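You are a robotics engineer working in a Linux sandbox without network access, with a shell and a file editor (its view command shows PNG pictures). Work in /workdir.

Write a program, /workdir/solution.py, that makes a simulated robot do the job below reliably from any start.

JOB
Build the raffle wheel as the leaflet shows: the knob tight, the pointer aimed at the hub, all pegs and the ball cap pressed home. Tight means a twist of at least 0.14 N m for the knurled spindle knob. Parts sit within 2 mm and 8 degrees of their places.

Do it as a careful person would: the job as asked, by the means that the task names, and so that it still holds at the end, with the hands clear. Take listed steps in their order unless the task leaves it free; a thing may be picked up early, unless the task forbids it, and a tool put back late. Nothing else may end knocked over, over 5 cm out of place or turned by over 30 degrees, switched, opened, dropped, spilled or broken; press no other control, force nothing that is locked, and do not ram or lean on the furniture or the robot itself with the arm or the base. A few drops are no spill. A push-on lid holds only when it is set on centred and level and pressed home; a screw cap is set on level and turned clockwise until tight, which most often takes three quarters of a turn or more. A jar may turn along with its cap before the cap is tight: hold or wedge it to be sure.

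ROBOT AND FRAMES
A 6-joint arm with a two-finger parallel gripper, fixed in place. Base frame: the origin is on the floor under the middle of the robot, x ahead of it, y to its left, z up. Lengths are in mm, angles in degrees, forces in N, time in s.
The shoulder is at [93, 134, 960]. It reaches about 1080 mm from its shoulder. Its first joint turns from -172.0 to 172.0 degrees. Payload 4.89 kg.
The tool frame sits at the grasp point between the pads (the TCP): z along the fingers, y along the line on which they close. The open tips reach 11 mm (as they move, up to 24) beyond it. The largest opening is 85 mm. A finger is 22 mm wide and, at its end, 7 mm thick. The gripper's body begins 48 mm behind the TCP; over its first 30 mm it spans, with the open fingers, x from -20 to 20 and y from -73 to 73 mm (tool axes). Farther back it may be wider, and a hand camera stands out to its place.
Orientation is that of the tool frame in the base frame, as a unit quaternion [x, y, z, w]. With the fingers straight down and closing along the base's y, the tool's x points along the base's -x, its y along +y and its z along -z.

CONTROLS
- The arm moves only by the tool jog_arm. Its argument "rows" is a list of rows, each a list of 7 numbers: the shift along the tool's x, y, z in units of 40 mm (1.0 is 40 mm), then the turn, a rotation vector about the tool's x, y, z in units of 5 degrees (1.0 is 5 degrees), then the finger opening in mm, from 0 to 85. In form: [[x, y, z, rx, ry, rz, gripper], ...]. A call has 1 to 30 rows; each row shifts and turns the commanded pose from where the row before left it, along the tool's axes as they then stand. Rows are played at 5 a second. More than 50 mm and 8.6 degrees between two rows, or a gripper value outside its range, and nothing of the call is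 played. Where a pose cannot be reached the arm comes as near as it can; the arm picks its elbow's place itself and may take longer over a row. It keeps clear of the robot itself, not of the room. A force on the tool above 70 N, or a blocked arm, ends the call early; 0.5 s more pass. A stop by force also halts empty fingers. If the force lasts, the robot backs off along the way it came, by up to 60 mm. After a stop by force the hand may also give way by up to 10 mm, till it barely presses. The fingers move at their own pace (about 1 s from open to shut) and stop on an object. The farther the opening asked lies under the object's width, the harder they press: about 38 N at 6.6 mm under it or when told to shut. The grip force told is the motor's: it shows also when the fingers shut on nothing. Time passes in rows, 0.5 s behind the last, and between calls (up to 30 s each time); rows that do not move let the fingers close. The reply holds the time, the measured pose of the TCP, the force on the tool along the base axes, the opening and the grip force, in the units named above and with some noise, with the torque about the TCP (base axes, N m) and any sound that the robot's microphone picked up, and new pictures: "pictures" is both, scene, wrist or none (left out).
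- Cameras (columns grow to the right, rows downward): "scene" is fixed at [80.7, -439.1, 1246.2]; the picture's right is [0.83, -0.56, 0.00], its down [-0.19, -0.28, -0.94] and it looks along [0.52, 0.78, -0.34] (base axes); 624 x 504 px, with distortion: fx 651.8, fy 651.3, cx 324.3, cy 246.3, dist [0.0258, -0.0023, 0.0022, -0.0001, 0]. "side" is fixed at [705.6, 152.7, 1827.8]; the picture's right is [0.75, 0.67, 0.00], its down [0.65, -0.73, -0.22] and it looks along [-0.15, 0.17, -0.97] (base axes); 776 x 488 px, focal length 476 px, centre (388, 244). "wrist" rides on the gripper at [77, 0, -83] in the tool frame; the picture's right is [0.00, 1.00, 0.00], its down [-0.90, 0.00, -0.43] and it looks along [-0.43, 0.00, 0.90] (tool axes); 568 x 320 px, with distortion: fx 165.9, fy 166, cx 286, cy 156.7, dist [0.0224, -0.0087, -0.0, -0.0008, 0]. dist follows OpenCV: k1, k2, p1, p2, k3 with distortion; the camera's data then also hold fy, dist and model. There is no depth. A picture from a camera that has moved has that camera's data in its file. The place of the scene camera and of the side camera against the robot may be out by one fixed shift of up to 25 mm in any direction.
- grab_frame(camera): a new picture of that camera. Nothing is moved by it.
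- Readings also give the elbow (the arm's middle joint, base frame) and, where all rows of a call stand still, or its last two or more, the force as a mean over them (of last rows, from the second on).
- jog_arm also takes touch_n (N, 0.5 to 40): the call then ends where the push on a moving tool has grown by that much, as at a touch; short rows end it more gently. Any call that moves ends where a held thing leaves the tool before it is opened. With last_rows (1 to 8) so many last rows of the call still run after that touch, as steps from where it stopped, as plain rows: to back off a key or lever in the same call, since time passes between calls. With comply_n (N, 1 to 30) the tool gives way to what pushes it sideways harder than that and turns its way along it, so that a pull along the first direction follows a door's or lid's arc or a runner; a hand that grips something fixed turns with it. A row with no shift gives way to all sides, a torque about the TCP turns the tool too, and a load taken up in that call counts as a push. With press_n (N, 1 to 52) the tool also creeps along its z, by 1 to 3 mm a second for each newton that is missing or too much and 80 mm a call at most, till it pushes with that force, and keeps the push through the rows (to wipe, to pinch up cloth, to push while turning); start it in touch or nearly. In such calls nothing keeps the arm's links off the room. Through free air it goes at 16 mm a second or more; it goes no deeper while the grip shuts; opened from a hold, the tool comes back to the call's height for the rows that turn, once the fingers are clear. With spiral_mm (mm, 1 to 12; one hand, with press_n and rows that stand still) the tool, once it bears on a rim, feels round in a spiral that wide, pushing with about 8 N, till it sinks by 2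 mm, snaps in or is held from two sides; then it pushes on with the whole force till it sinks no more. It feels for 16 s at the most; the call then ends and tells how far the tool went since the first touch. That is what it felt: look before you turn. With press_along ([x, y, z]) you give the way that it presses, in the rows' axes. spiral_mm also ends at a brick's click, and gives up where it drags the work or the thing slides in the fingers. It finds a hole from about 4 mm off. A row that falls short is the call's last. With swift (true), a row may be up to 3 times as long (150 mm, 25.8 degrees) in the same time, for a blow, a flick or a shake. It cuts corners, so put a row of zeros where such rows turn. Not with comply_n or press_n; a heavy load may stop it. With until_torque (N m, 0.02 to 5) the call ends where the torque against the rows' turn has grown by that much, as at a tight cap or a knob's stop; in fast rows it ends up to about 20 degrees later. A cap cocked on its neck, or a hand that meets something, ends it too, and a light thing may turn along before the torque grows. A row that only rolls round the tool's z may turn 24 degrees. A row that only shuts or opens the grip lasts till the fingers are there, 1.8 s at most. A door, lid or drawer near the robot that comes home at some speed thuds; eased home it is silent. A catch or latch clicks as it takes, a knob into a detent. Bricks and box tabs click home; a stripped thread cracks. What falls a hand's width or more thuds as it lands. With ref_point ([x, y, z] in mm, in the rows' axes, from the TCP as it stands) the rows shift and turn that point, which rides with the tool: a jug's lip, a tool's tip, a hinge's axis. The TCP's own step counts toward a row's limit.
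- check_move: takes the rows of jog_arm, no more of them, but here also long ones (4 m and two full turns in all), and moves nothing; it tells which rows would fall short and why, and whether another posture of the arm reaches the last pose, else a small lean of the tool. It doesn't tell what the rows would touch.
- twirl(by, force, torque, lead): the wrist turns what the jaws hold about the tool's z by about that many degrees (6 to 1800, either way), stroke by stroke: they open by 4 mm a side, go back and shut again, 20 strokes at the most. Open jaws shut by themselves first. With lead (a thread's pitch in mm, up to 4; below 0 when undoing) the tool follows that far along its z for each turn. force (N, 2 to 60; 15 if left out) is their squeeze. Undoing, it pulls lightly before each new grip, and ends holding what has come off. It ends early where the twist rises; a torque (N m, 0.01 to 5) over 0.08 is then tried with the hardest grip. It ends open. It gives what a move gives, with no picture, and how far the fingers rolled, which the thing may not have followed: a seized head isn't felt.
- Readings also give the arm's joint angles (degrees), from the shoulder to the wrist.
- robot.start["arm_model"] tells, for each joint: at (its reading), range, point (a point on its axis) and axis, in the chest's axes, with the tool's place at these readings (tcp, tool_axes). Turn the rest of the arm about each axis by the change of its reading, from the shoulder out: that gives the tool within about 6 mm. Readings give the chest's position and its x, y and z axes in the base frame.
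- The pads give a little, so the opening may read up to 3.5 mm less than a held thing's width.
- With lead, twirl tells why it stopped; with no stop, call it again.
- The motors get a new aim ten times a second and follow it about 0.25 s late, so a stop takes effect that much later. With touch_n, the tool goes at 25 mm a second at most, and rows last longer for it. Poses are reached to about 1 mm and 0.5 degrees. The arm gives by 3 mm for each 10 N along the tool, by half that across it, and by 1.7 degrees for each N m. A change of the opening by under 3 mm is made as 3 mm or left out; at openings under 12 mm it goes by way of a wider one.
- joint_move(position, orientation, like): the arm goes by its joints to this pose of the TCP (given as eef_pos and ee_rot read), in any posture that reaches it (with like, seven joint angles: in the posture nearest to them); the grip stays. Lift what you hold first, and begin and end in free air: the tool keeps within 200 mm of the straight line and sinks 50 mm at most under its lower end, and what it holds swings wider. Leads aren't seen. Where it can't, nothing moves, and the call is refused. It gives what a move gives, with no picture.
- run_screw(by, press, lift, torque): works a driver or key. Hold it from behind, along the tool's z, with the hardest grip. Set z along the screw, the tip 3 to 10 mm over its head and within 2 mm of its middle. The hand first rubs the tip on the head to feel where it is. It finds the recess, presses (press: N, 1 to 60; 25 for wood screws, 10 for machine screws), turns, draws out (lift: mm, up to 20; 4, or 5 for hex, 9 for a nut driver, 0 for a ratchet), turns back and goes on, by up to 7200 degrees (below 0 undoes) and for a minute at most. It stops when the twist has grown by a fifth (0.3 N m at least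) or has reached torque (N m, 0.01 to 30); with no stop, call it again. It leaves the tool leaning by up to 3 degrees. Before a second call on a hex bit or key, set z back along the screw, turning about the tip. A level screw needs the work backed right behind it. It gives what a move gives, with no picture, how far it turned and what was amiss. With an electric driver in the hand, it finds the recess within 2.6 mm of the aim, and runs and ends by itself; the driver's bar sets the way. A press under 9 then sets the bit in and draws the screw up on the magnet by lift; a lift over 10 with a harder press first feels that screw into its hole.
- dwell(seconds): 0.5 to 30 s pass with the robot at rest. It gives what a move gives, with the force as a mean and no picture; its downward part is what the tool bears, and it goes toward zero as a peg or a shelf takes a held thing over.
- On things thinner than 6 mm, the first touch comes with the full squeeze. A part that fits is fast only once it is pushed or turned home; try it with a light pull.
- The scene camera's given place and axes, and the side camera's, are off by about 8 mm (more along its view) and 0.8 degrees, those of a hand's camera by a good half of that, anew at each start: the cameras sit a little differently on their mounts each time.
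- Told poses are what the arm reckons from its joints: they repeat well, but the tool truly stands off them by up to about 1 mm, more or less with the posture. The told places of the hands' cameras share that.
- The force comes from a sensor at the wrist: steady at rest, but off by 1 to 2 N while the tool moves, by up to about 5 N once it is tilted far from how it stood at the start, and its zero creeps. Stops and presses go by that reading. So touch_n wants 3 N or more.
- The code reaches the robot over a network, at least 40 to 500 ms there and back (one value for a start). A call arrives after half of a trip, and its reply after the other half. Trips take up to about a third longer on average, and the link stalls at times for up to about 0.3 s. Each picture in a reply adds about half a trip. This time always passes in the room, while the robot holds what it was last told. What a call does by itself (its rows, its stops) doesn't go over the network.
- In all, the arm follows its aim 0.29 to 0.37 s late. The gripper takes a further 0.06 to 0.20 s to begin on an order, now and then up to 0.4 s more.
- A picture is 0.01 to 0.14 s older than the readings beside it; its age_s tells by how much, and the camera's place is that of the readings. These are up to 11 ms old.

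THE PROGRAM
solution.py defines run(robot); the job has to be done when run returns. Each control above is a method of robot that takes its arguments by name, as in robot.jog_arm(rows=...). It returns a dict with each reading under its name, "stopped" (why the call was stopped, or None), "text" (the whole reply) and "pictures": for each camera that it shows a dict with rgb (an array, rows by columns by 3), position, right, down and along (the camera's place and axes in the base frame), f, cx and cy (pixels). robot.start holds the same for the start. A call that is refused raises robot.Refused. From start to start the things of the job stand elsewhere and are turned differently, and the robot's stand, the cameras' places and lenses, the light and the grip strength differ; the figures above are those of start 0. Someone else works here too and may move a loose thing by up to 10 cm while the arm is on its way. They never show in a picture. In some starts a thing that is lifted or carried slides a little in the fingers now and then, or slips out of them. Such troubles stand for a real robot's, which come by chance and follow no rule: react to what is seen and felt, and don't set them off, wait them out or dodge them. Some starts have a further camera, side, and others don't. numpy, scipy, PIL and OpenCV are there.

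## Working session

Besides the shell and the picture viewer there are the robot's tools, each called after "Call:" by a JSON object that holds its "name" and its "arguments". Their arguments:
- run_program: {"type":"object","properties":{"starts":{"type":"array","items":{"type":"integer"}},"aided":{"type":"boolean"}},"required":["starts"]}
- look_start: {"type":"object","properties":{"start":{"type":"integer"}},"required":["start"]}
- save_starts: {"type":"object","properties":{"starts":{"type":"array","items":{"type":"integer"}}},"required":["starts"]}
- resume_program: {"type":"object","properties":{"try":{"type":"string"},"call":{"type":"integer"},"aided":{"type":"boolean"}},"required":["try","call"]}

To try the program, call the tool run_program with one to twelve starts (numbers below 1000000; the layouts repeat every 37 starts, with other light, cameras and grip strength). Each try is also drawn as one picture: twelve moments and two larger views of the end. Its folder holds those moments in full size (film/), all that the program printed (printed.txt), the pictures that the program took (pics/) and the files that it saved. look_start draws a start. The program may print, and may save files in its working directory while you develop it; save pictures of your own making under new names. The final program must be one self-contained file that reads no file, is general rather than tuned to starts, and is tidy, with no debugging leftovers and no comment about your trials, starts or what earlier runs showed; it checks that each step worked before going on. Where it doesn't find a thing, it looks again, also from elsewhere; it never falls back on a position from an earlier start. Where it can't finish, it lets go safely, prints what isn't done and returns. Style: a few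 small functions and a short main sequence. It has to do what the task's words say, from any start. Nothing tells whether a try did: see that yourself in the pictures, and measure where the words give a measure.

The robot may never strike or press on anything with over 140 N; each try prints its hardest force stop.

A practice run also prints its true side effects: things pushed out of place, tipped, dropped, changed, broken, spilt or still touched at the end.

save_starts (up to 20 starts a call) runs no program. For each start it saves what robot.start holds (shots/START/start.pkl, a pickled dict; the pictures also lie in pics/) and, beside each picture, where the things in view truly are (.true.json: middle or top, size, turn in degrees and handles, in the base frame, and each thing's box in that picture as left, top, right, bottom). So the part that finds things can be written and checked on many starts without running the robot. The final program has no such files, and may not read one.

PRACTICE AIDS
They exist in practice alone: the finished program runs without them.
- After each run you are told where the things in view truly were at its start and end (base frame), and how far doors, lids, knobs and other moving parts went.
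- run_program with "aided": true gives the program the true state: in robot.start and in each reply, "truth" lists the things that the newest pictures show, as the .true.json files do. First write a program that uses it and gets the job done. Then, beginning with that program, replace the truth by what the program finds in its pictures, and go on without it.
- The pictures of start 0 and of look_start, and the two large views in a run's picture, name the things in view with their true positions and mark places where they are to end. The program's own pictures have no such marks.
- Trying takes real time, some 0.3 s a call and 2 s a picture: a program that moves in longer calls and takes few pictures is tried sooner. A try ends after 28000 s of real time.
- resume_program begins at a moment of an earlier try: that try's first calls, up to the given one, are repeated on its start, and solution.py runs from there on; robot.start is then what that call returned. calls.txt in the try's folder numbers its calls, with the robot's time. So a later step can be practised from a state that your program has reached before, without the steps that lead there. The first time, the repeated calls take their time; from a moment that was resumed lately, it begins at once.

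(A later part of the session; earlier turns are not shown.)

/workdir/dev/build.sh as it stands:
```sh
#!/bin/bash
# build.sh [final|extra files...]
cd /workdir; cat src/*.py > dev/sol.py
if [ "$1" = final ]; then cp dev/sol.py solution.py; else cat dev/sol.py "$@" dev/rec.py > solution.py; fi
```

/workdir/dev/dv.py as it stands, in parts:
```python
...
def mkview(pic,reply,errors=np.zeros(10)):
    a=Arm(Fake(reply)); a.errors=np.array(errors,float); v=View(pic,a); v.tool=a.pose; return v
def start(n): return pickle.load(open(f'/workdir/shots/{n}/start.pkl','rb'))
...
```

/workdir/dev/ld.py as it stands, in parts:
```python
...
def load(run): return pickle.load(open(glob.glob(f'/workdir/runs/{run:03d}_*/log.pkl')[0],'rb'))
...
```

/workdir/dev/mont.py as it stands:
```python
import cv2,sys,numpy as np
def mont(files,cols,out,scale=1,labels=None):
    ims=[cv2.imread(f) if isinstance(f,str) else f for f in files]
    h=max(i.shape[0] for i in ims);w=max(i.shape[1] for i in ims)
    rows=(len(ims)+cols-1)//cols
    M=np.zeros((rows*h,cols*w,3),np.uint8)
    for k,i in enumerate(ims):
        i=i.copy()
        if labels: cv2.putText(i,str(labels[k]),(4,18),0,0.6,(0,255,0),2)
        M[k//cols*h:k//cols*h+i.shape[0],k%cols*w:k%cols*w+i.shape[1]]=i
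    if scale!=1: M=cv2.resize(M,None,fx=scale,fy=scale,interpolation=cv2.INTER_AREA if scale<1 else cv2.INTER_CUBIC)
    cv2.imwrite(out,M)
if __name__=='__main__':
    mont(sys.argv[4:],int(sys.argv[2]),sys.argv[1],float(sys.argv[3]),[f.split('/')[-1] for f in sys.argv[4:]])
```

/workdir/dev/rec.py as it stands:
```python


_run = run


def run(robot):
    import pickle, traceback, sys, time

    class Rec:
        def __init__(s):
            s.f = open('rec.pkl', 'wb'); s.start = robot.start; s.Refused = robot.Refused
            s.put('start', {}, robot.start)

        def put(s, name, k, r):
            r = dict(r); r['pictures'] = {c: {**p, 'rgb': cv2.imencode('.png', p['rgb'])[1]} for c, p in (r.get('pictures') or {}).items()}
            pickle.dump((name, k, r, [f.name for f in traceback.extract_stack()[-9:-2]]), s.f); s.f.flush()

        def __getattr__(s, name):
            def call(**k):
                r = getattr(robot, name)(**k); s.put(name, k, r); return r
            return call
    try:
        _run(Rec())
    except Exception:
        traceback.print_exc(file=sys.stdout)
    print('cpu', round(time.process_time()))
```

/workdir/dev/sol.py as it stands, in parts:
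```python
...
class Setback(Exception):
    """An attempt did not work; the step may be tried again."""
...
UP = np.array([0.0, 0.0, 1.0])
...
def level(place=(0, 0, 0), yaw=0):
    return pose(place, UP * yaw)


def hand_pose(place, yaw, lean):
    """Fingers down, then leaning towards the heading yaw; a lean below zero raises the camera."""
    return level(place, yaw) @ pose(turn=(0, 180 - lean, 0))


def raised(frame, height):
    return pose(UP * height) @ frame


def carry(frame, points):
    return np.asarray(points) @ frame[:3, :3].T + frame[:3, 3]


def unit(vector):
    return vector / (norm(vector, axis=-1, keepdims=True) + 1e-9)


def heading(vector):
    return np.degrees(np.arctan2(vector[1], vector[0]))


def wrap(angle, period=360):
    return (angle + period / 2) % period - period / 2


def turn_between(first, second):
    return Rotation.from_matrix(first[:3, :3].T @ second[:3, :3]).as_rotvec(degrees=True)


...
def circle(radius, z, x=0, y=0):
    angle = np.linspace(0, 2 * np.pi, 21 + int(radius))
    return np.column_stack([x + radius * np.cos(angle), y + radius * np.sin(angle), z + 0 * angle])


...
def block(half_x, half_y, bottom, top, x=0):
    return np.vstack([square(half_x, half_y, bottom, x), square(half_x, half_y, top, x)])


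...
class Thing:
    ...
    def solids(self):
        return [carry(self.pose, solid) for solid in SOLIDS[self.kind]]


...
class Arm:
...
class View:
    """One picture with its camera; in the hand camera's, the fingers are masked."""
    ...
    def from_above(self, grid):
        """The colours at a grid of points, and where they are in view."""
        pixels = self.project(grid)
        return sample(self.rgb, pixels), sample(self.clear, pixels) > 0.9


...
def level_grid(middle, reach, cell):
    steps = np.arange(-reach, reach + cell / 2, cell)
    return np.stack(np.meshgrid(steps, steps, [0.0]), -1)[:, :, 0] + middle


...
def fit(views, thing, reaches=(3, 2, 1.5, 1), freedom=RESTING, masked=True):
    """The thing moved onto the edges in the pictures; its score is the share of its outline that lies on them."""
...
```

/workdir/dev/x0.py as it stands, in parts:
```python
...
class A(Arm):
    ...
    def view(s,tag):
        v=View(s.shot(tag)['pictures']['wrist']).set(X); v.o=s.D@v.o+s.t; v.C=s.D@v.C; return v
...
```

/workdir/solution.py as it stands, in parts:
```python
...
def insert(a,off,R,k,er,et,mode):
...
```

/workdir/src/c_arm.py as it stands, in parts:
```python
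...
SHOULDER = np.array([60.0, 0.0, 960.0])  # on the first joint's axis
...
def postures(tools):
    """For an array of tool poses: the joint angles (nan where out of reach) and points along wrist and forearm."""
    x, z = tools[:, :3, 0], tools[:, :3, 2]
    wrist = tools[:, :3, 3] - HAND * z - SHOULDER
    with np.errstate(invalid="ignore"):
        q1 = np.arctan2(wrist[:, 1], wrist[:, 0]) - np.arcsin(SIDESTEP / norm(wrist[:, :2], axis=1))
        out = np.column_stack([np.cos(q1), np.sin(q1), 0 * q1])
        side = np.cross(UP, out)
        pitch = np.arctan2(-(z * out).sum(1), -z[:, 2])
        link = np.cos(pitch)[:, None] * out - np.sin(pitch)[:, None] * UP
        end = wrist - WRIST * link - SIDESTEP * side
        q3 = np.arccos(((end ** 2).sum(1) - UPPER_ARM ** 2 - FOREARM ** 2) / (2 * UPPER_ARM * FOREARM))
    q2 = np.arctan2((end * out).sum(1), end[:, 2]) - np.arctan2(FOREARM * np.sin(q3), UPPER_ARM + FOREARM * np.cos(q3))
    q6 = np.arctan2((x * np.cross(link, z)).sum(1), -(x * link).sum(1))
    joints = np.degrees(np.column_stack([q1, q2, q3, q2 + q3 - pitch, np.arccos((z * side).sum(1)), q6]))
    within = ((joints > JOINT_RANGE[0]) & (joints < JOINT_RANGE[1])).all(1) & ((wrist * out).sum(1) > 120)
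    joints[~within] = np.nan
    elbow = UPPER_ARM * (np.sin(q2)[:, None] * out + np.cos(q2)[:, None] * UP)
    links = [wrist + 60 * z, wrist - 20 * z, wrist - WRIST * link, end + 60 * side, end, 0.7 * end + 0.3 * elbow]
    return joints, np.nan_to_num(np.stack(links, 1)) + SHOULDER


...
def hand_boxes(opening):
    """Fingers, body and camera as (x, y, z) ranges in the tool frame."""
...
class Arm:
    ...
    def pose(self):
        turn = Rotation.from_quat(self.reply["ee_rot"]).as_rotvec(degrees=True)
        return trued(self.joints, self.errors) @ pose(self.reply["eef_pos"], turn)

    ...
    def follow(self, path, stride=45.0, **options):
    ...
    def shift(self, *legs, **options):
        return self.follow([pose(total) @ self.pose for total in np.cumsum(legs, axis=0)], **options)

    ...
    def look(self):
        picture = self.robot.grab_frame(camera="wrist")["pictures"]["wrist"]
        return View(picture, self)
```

View /tmp/a.png

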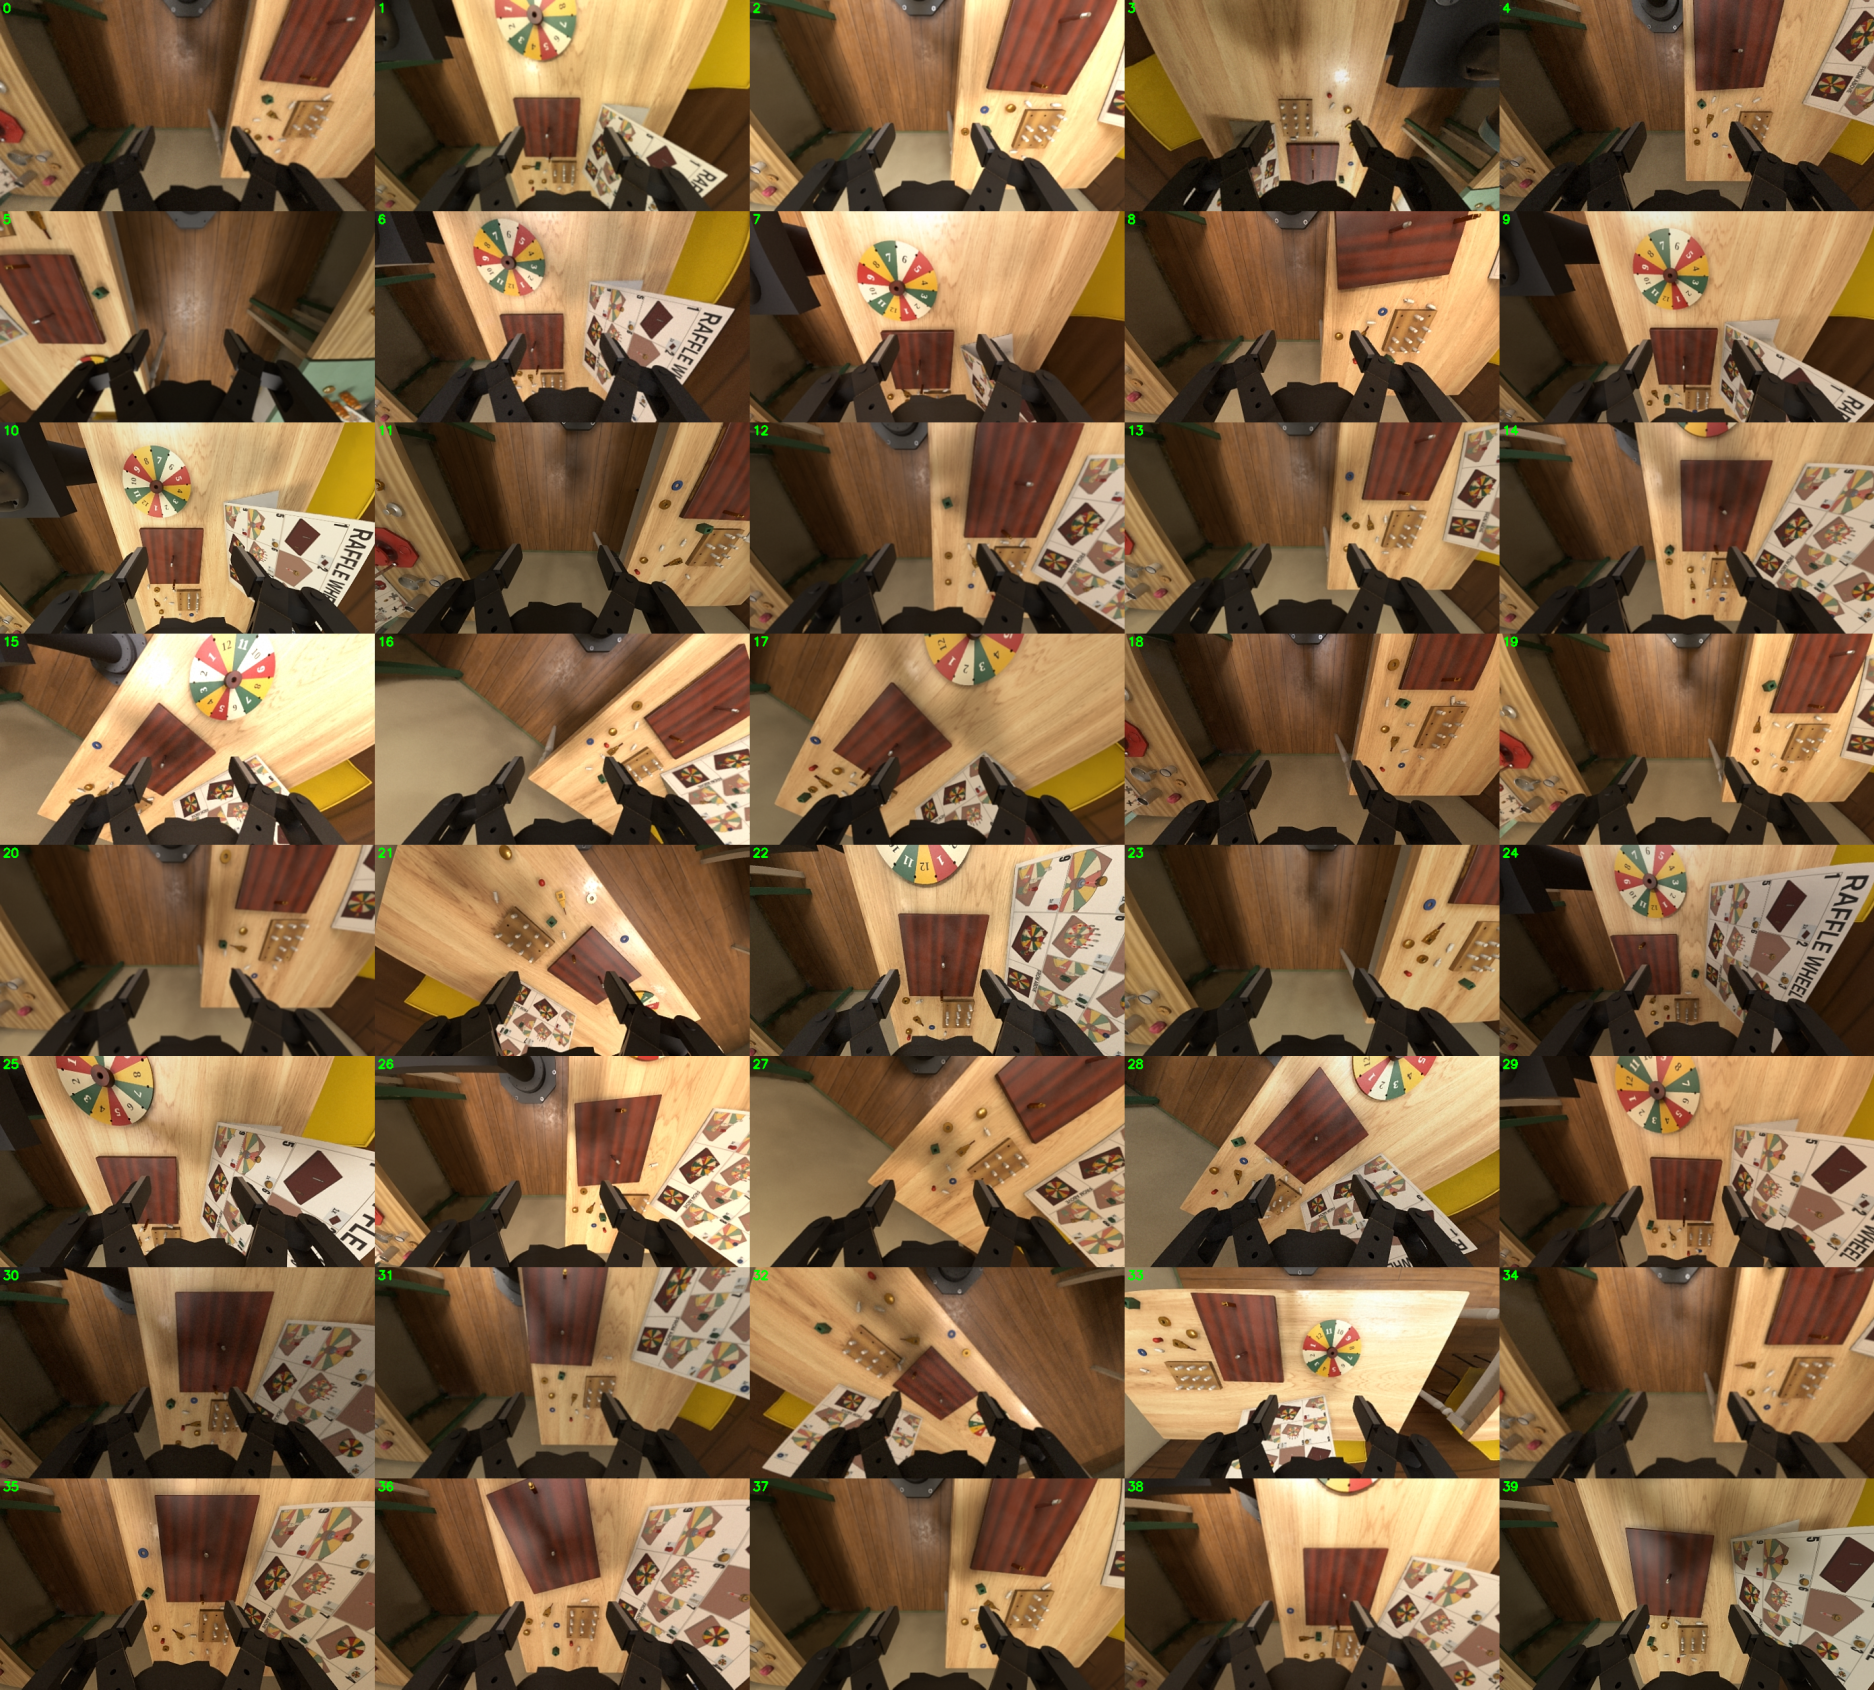

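```bash
cd /workdir; sed -i 's/((-20, 20), (8, 62 + gap \/ 4)/((-20, 20), (4 + gap \/ 2, 62 + gap \/ 4)/' src/c_arm.py
cat > src/e_spot.py <<'E'
# ---------------------------------------------------------------- finding things

TINTS = {  # weights of log(red / green), log(green / blue) and log(green) that set each kind off against the table
    "wheel": (1, 0, 0), "base": (0.5, -0.5, -0.3), "rack": (0, 1, -0.3),
    "collar": (-0.5, 1, 0), "knob": (-0.5, 1, 0), "pointer": (-0.5, 1, 0),
    "washer": (-0.3, -0.5, 0), "pillar": (-1, 0, 0), "cap": (0.5, 0, 0), "peg": (-1.5, -1.5, 0),
}


def shades(rgb):
    return np.log(np.maximum(rgb, 0) + 8) @ np.float32([[1, 0, 0], [-1, 1, 1], [0, -1, 0]])


def stencils(thing, cell):
    """Masks from above, about the thing's middle, of where its tint should be and where not."""
    points = np.vstack(thing.solids)
    middle, border = (points.min(0) + points.max(0)) / 2, 4
    size = int(np.abs(points - middle)[:, :2].max() / cell) + border + 2
    inside = np.zeros((2 * size + 1, 2 * size + 1), np.float32)
    for solid in thing.solids:
        cv2.fillConvexPoly(inside, cv2.convexHull(((solid - middle)[:, :2] / cell + size).round().astype(np.int32)), 1)
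    if thing.kind == "wheel":
        wave = np.cos(np.radians(3 * (heading((np.indices(inside.shape) - size)[::-1]) - heading(thing.pose[:, 0]))))
        return middle, inside * (wave > 0.8), inside * (wave < -0.8)
    ring = cv2.dilate(inside, cv2.getStructuringElement(cv2.MORPH_ELLIPSE, (2 * border + 1,) * 2)) - inside
    return middle, cv2.erode(inside, None), ring


def spot(view, kind, rests, around, reach, most=1):
    """Rough poses of a kind near a point; rests are the poses, over the origin, in which it may lie."""
    cell = 5 if kind in ("wheel", "base", "rack") else 2
    height = np.vstack(Thing(kind, rests[0]).solids[:2 if cell < 5 else 1])[:, 2].mean()
    grid = level_grid((*around[:2], height), reach, cell)
    rgb, seen = view.from_above(grid)
    tint = shades(rgb) @ np.float32(TINTS[kind])
    layers, contrasts, middles = np.dstack([seen, seen * tint, seen * tint ** 2]), [], []
    for rest in rests:
        middle, *masks = stencils(Thing(kind, rest), cell)
        share, mean, power = np.moveaxis([cv2.filter2D(layers, -1, mask / mask.sum(), borderType=0) for mask in masks], 3, 0)
        mean, power = mean / np.maximum(share, 0.05), power / np.maximum(share, 0.05)
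        contrasts.append((mean[0] - mean[1]) / np.sqrt(np.abs(power - mean ** 2).sum(0) + 0.02) * share.min(0))
        middles.append(middle)
    best, found = np.max(contrasts, axis=0), []
    while len(found) < most and best.max() > 0.6:
        row, column = np.unravel_index(best.argmax(), best.shape)
        which = np.argmax([contrast[row, column] for contrast in contrasts])
        found.append(Thing(kind, pose((grid[row, column] - middles[which]) * (1, 1, 0)) @ rests[which], best.max()))
        cv2.circle(best, (int(column), int(row)), 8, 0, -1)
    return found


E
cat src/*.py > dev/sol.py; cat > /tmp/t.py <<'E'
import sys,time; sys.path.insert(0,'/workdir/dev')
from dv import *
for n in range(40):
    s=start(n); T={t['name']:t for f in glob.glob(f'/workdir/shots/{n}/pics/*.true.json') for t in json.load(open(f))['things']}; out=f'{n:2d}'; t0=time.time()
    for cam,p in s['pictures'].items():
        v=mkview(p,s) if cam=='wrist' else View(p)
        w=spot(v,'wheel',[level((0,0,750),y) for y in range(0,120,15)],SHOULDER,1200)
        if w and 'number wheel' in T:
            w=w[0]; f=fit([v],w,(5,3,2,1),(20,20,10,1,1,20)); e=norm(w.pose[:2,3]-T['number wheel']['centre'][:2]); out+=f' | {cam} {"OK " if e<60 else "bad"} {w.score:.1f} {f.score:.2f} {e:4.0f}'
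            if e<60:
                b=spot(v,'base',[level((0,0,750),y) for y in range(0,180,10)],w.pose[:3,3],700)
                if b: out+=f" b {b[0].score:.1f} {norm(carry(b[0].pose,(25,0,0))[:2]-T['raffle wheel base']['centre'][:2]):3.0f}"
        else: out+=f' | {cam} -'
    print(out,round(time.time()-t0,1))
E
python3 /tmp/t.py
```

```text
 0 | scene bad 0.8 0.42  681 | wrist bad 1.4 0.32 1353 | side OK  2.5 0.99   23 b 2.0  18 1.9
 1 | scene bad 3.0 0.48   79 | wrist OK  1.7 0.99    3 b 2.4   5 | side OK  1.3 0.23   10 b 3.0   5 2.4
 2 | scene OK  2.5 0.52   39 b 1.2  24 | wrist bad 1.2 0.08  355 | side OK  2.1 0.98    5 b 1.9   7 2.4
 3 | scene OK  2.5 0.41   40 b 1.2  30 | wrist bad 0.7 0.23  817 | side OK  2.4 0.99    6 b 2.7   5 2.4
 4 | scene bad 2.3 0.65   87 | wrist bad 0.7 0.14 1015 | side OK  2.0 0.97   11 b 0.9  13 2.0
 5 | scene OK  2.4 0.47   57 b 1.3  44 | wrist bad 0.8 0.10  831 | side OK  2.6 0.97    4 b 2.8   6 2.4
 6 | scene bad 2.6 0.52   86 | wrist OK  2.2 0.99    6 b 2.3   5 | side OK  2.4 0.98   19 b 2.7  22 2.3
 7 | scene OK  2.0 0.48   40 b 1.2  34 | wrist OK  1.9 0.43    8 b 1.5   7 | side OK  1.7 1.00   10 b 1.4   7 2.6
 8 | scene bad 1.4 0.61  197 | wrist bad 0.7 0.21  299 | side OK  2.1 1.00   20 b 1.4   8 1.9
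 9 | scene bad 2.9 0.52  123 | wrist OK  3.1 0.99    5 b 1.8   5 | side OK  1.4 0.28    9 b 2.6  11 2.2
10 | scene OK  2.3 0.68   57 b 1.1  47 | wrist OK  2.8 1.00    6 b 1.4   5 | side OK  1.0 0.52   26 b 2.5  17 2.6
11 | scene OK  2.7 0.93   60 b 1.2  83 | wrist bad 1.5 0.36 1331 | side OK  3.1 0.99   20 b 2.2  20 2.2
12 | scene OK  2.8 0.48   31 b 1.3  29 | wrist bad 0.8 0.30  561 | side OK  1.9 0.78   12 b 1.3   7 2.3
13 | scene bad 0.8 0.48  782 | wrist bad 0.7 0.05 1094 | side OK  2.7 0.98   16 b 2.3  15 2.1
14 | scene bad 3.0 0.92   78 | wrist bad 0.7 0.32  600 | side OK  1.4 0.63    4 b 1.3   5 2.0
15 | scene bad 2.7 0.59  139 | wrist OK  2.1 1.00    4 b 2.2   3 | side OK  1.1 0.27   12 b 1.7  47 2.2
16 | scene OK  2.5 0.35   23 b 1.1  36 | wrist bad 0.9 0.35  492 | side OK  2.0 0.97    6 b 1.4  12 2.2
17 | scene OK  2.2 0.36   55 b 1.3  51 | wrist OK  1.0 1.00   10 b 2.3   2 | side OK  1.7 0.79    8 b 1.3  22 2.5
18 | scene OK  3.5 0.87   14 b 1.1   6 | wrist bad 1.3 0.32 1525 | side OK  2.8 0.98   40 b 1.6  17 2.2
19 | scene bad 1.0 0.36  114 | wrist bad 1.5 0.35 1339 | side OK  2.9 0.99    4 b 2.7   7 1.9
20 | scene bad 2.0 0.60   77 | wrist bad 0.9 0.23  335 | side OK  1.2 0.76    4 b 1.9   9 1.9
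21 | scene bad 1.9 0.54  115 | wrist bad 0.7 0.17  528 | side OK  2.5 0.96   17 b 2.3  14 1.9
22 | scene OK  2.7 0.95   16 b 1.1  36 | wrist OK  1.0 0.97    3 b 1.8   6 | side OK  1.6 0.71   13 b 2.1  12 2.8
23 | scene bad 2.1 0.65  125 | wrist bad 0.8 0.17  563 | side OK  2.2 0.98   24 b 2.3  21 1.9
24 | scene bad 2.7 0.62  116 | wrist OK  2.5 1.00    5 b 1.7   3 | side OK  3.4 1.00   11 b 1.9   9 2.2
25 | scene bad 2.6 0.58   82 | wrist OK  1.7 0.98    5 b 1.4   7 | side bad 0.9 0.13  571 1.8
26 | scene bad 2.6 0.57  106 | wrist bad 1.0 0.28  598 | side OK  3.1 0.98   16 b 1.7  18 1.8
27 | scene bad 2.4 0.95   61 | wrist bad 0.9 0.38 1075 | side OK  3.2 1.00   18 b 2.0  16 1.8
28 | scene bad 3.0 0.92  111 | wrist OK  1.0 0.99    6 b 2.6   6 | side bad 1.0 0.18  448 1.8
29 | scene OK  2.2 0.91   47 b 1.0  29 | wrist OK  2.5 0.99    9 b 1.9   7 | side OK  1.2 0.84   21 b 2.4  25 2.6
30 | scene bad 2.9 0.85   62 | wrist bad 0.8 0.24  545 | side OK  3.2 0.99   18 b 0.8  34 1.8
31 | scene OK  2.5 0.95   55 b 1.1  23 | wrist bad 1.1 0.35  820 | side OK  2.3 0.96   12 b 1.1  18 2.2
32 | scene OK  3.1 0.64   46 b 1.4  33 | wrist bad 0.7 0.21 1081 | side OK  2.5 0.97   19 b 1.2  10 2.2
33 | scene bad 2.6 0.34   62 | wrist OK  2.3 0.99    7 b 2.7   6 | side OK  1.0 0.41   30 b 1.8  35 2.1
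34 | scene OK  2.9 0.94   39 b 1.4  11 | wrist bad 0.7 0.21  305 | side OK  2.7 0.97   13 b 2.5   7 2.2
35 | scene bad 1.8 0.58  157 | wrist bad 0.7 0.22  484 | side OK  2.9 0.92    9 b 1.3   0 1.9
36 | scene bad 2.2 0.59  103 | wrist bad 0.7 0.40  604 | side OK  2.1 0.96    1 b 1.2  16 1.8
37 | scene bad 1.1 0.33  267 | wrist bad 0.9 0.23  271 | side OK  2.4 0.97    7 b 1.3  11 1.9
38 | scene OK  2.2 0.87   36 b 1.3  18 | wrist bad 0.7 0.15  489 | side OK  1.4 0.71   14 b 1.5  18 2.1
39 | scene bad 2.0 0.62   72 | wrist bad 0.9 0.20  813 | side bad 0.8 0.43  308 1.4
```

```bash
cd /workdir; cat > src/f_bench.py <<'E'
# ---------------------------------------------------------------- keeping clear

CELL, MAP_REACH = 2, 1300


class Bench:
    """What is known of the table and of the things on it."""

    def __init__(self):
        self.table = 750.0  # a table's usual height, until it is measured
        self.leaflet = []
        self.things = []

    def all(self, kind):
        return [thing for thing in self.things if thing.kind == kind]

    def relief(self, without=None):
        return Relief(self.table, self.leaflet + [s for thing in self.things if thing is not without for s in thing.solids])


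class Relief:
    """Height maps of the table top, in which everything is widened by a margin."""

    def __init__(self, table, solids):
        heights = np.full((2 * MAP_REACH // CELL,) * 2, table, np.float32)
        for solid in sorted(solids, key=lambda solid: solid[:, 2].max()):
            cv2.fillConvexPoly(heights, cv2.convexHull(self.cells(solid)), solid[:, 2].max())
        self.maps = {margin: cv2.dilate(heights, cv2.getStructuringElement(cv2.MORPH_ELLIPSE, (margin + 1,) * 2))
                     for margin in (2, 6, 12)}
        self.maps[50] = cv2.dilate(heights, np.ones((51, 51)))

    @staticmethod
    def cells(points):
        return ((points[..., :2] + MAP_REACH) / CELL + 0.5).clip(0, 2 * MAP_REACH // CELL - 1).astype(np.int32)

    def depth(self, points, margin):
        """How deep the lowest of the points lies in anything."""
        cells = self.cells(points)
        return (self.maps[margin][cells[..., 1], cells[..., 0]] - points[..., 2]).max(-1)

    def check(self, tools, hand, margins):
        """For tool poses: the joint angles, and for each margin how deep hand or arm would be in anything."""
        tools = np.array(tools)
        joints, links = postures(tools)
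        points = hand @ tools[:, :3, :3].transpose(0, 2, 1) + tools[:, None, :3, 3]
        return joints, np.maximum([self.depth(points, margin) for margin in margins], self.depth(links - 60 * UP, 50))

    def cost(self, tools, opening, headroom=0):
        """How cramped each tool pose is; infinite where it collides or, with that much headroom, is out of reach."""
        joints, depths = self.check(tools, hand_points(opening), (2, 6, 12))
        above = postures(raised(np.array(tools), headroom))[0]
        cost = [60, 15] @ (depths[1:] > 0) + 2 * np.maximum(30 - np.minimum(joints, above)[:, 2], 0)
        return np.where((depths[0] > 0) | np.isnan(cost), np.inf, cost), joints


def hand_points(opening, held=None):
    """Points over the surface of the hand and of what it holds, in the tool frame."""
    clouds = held.solids if held else []
    for box in hand_boxes(opening):
        grid = np.array(list(product(*(np.linspace(low, high, int((high - low) / 12) + 2) for low, high in box))))
        clouds.append(grid[(grid[:, :, None] == np.array(box)).any((1, 2))])
    return np.vstack(clouds)


def arcs(start, goal):
    """Ways between two tool poses: turning either way round, and drawing in or straightening up on the way."""
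    yaws = [heading(tool[:3, 1]) - 90 for tool in (start, goal)]
    leans = [turn_between(hand_pose(UP, yaw, 0), tool) for yaw, tool in zip(yaws, (start, goal))]
    inward = unit((SHOULDER - (start + goal)[:3, 3] / 2) * (1, 1, 0))
    short = wrap(yaws[1] - yaws[0])
    for (draw, straighten), turn in product(((0, 0), (0, 1), (100, 0), (100, 1), (-100, 1), (220, 1)), (short, short - np.copysign(360, short))):
        swing = np.hypot(turn, norm(leans[1] - leans[0]) + straighten * 3 * max(map(norm, leans)))
        rows = int(max(np.hypot(norm((goal - start)[:3, 3]), 3.2 * draw) / 44, swing / 8.2)) + 1
        yield [hand_pose(((1 - t) * start + t * goal)[:3, 3] + inward * draw * np.sin(np.pi * t), yaws[0] + t * turn, 0)
               @ pose(turn=((1 - t) * leans[0] + t * leans[1]) * (1 - straighten * np.sin(np.pi * t)))
               for t in np.linspace(0, 1, 2 * rows + 1)]


def travel(arm, bench, goal, settle=0):
    """Goes over everything to a pose and comes down on it, at least by settle."""
    relief, hand, routes = bench.relief(), hand_points(max(arm.opening, arm.reply["width"]), arm.held), []
    for path in map(np.array, arcs(arm.pose, raised(goal, settle))):
        path[:, 2, 3] = np.maximum(path[:, 2, 3], (path[:, 2, 3] + relief.check(path, hand, (12,))[1][0]).max() + 12)
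        joints = postures(path)[0][1:]
        if np.abs(np.diff(joints, axis=0, prepend=[arm.joints])).max() < 45:
            routes.append((len(path) + path[:, 2, 3].min() / 4, path))
    if not routes:
        raise Setback("there is no free way for the arm")
    path = min(routes, key=lambda route: route[0])[1]
    rise, fall = path[0, 2, 3] - arm.pose[2, 3], path[-1, 2, 3] - goal[2, 3]
    down = [raised(goal, height) for height in (fall, fall / 2, min(fall / 4, 3), 0) if fall > 2]
    if not arm.follow([path[0]] * (2 if rise > 4 else 0) + list(path[2::2]) + down):
        raise Setback(f"the arm was stopped on its way: {arm.reply['stopped']}")


def viewpoints(arm, bench, point, distance):
    """Tool poses that show a point just past the fingers, the steepest and nearest views first."""
    eye = np.array([77, 0, -83]) + distance * unit(np.array([-0.26, 0, 1]))
    choices = list(product(range(0, 360, 15), (10, -5, -17, -30, -42, -55)))
    tools = [hand_pose(point, yaw, lean) @ pose(-eye) for yaw, lean in choices]
    cost, joints = bench.relief().cost(raised(np.array(tools), -20), arm.opening, 20)
    cost += [abs(lean + 17) for _, lean in choices] + 0.2 * np.nan_to_num(np.abs(joints - arm.joints).max(1))
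    return [tools[i] for i in np.argsort(cost) if cost[i] < np.inf]


def look_at(arm, bench, point, distance=230, choice=0):
    for inward, farther in ((0, 0), (0, 70), (100, 0), (200, 70)):
        tools = viewpoints(arm, bench, point + inward * unit((SHOULDER - point) * (1, 1, 0)), distance + farther)
        if tools:
            travel(arm, bench, tools[choice % len(tools)])
            break
    return arm.look()


E
cat > dev/collect.py <<'E'
def overview(arm, bench, point):
    way = (point - SHOULDER) * (1, 1, 0)
    place = SHOULDER * (1, 1, 0) + unit(way) * np.clip(norm(way) - 150, 400, 620) + UP * (bench.table + 310)
    if arm.pose[2, 3] < place[2] - 10:
        arm.shift(UP * (place[2] - arm.pose[2, 3]))
    travel(arm, bench, hand_pose(place, heading(way) + 115, -25))
    return arm.look()


def run(robot):
    import json, glob, os
    n = int(os.getcwd().split('start')[-1].split('/')[0]); print(n)
    T = {t['name']: t for f in glob.glob(f'/workdir/shots/{n}/pics/*.true.json') for t in json.load(open(f))['things']}
    arm, bench = Arm(robot), Bench()
    W, B = (np.array([*T[k]['centre'][:2], 750.]) for k in ('number wheel', 'raffle wheel base'))
    row = unit(B - W); back = np.cross(UP, row); back *= np.sign(back @ (B - SHOULDER))
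    for d in (-340, -170, 0, 170, 340):
        overview(arm, bench, B + row * d)
    bench.things = [Thing('wheel', level(W)), Thing('base', level(B, T['raffle wheel base']['yaw']) @ pose((-25, 0, 0)))]
    bench.leaflet = [carry(level(B, heading(back)), block(200, 600, 0, h + 40, 330 + h * .3)) for h in range(0, 280, 40)] + [carry(level(B), block(900, 900, 0, 30))]
    for d, s in ((420, -40), (260, -80), (60, 0)):
        look_at(arm, bench, B + row * d + back * s)
    look_at(arm, bench, B - row * 30, choice=12)
    tools = viewpoints(arm, bench, W, 210); chosen = tools[:1]
    while len(chosen) < 7:
        chosen.append(max(tools, key=lambda t: min(norm(turn_between(t, c)) + 100 * norm((t - c)[:3, 2]) for c in chosen)))
    order = np.argsort(postures(np.array(chosen))[0][:, 5] * -np.sign(arm.joints[5]))
    for i in order:
        travel(arm, bench, chosen[i]); arm.look()
    arm.opening = 0; bench.leaflet.pop()
    for P, z in ((W + 65 * unit((SHOULDER - W) * (1, 1, 0)), 762), (B + 60 * unit((SHOULDER - B) * (1, 1, 0)) - row * 40, 770)):
        t = hand_pose(P * (1, 1, 0) + UP * (z + 25.3 + 8), heading(P) - 15 + (120 if arm.joints[5] < 0 else -120), 0)
        if bench.relief().cost([t], 0, 60)[0][0] < np.inf:
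            travel(arm, bench, t, 10); arm.look(); arm.shift(-UP * 14, stride=2, touch_n=5); arm.shift(-UP * 2); arm.look(); print('touch', arm.pose[2, 3] - 25.3 - z, arm.reply['force'])
            arm.shift(UP * 60)
E
dev/build.sh dev/collect.py
cat > dev/dry.py <<'E'
"kinematic stand-in for the robot: follows the rows exactly"
from dv import *
class Dry:
    Refused=RuntimeError
    def __init__(s,n): s.start=start(n); s.T=Arm(s).pose; s.t=0; s.w=85
    def rep(s): 
        q=postures(np.array([s.T]))[0][0]; assert not np.isnan(q).any()
        return {'eef_pos':s.T[:3,3],'ee_rot':Rotation.from_matrix(s.T[:3,:3]).as_quat(),'joint angles':np.insert(q,2,0),'stopped':None,'width':s.w,'force':[0,0,0],'time_s':s.t}
    def jog_arm(s,rows,**k):
        for r in rows:
            assert norm(r[:3])*40<=50 and norm(r[3:6])*5<=8.6; s.T=s.T@pose(np.array(r[:3])*40,np.array(r[3:6])*5); s.w=r[6]
        s.t+=len(rows)*.2+.8; return s.rep()
    def grab_frame(s,camera): s.t+=.4; return s.start
E
cat > /tmp/t.py <<'E'
import sys,os,time; sys.path.insert(0,'/workdir/dev')
from dry import *
exec(open('/workdir/dev/collect.py').read())
for n in (3,8,11,12,15,18,20,21,24,30,33,36):
    os.makedirs(f'/tmp/x_start{n}',exist_ok=True); os.chdir(f'/tmp/x_start{n}'); d=Dry(n); t0=time.time()
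    try: run(d)
    except Exception as e: print(repr(e))
    print('time',d.t,time.time()-t0)
E
python3 /tmp/t.py 2>&1 | grep -v touch | paste - - 
```

```text
3	time 55.999999999999986 1.7946937084197998
8	time 59.99999999999998 1.7278063297271729
11	time 60.999999999999986 1.755821704864502
12	time 63.39999999999999 1.7609155178070068
15	time 60.0 1.842561960220337
18	time 59.79999999999999 1.79640531539917
20	time 57.19999999999998 1.8032798767089844
21	time 49.599999999999994 1.684924840927124
24	time 58.79999999999999 1.841571569442749
30	time 60.0 1.8518857955932617
33	time 57.4 1.842719316482544
36	time 60.4 1.8185973167419434
```

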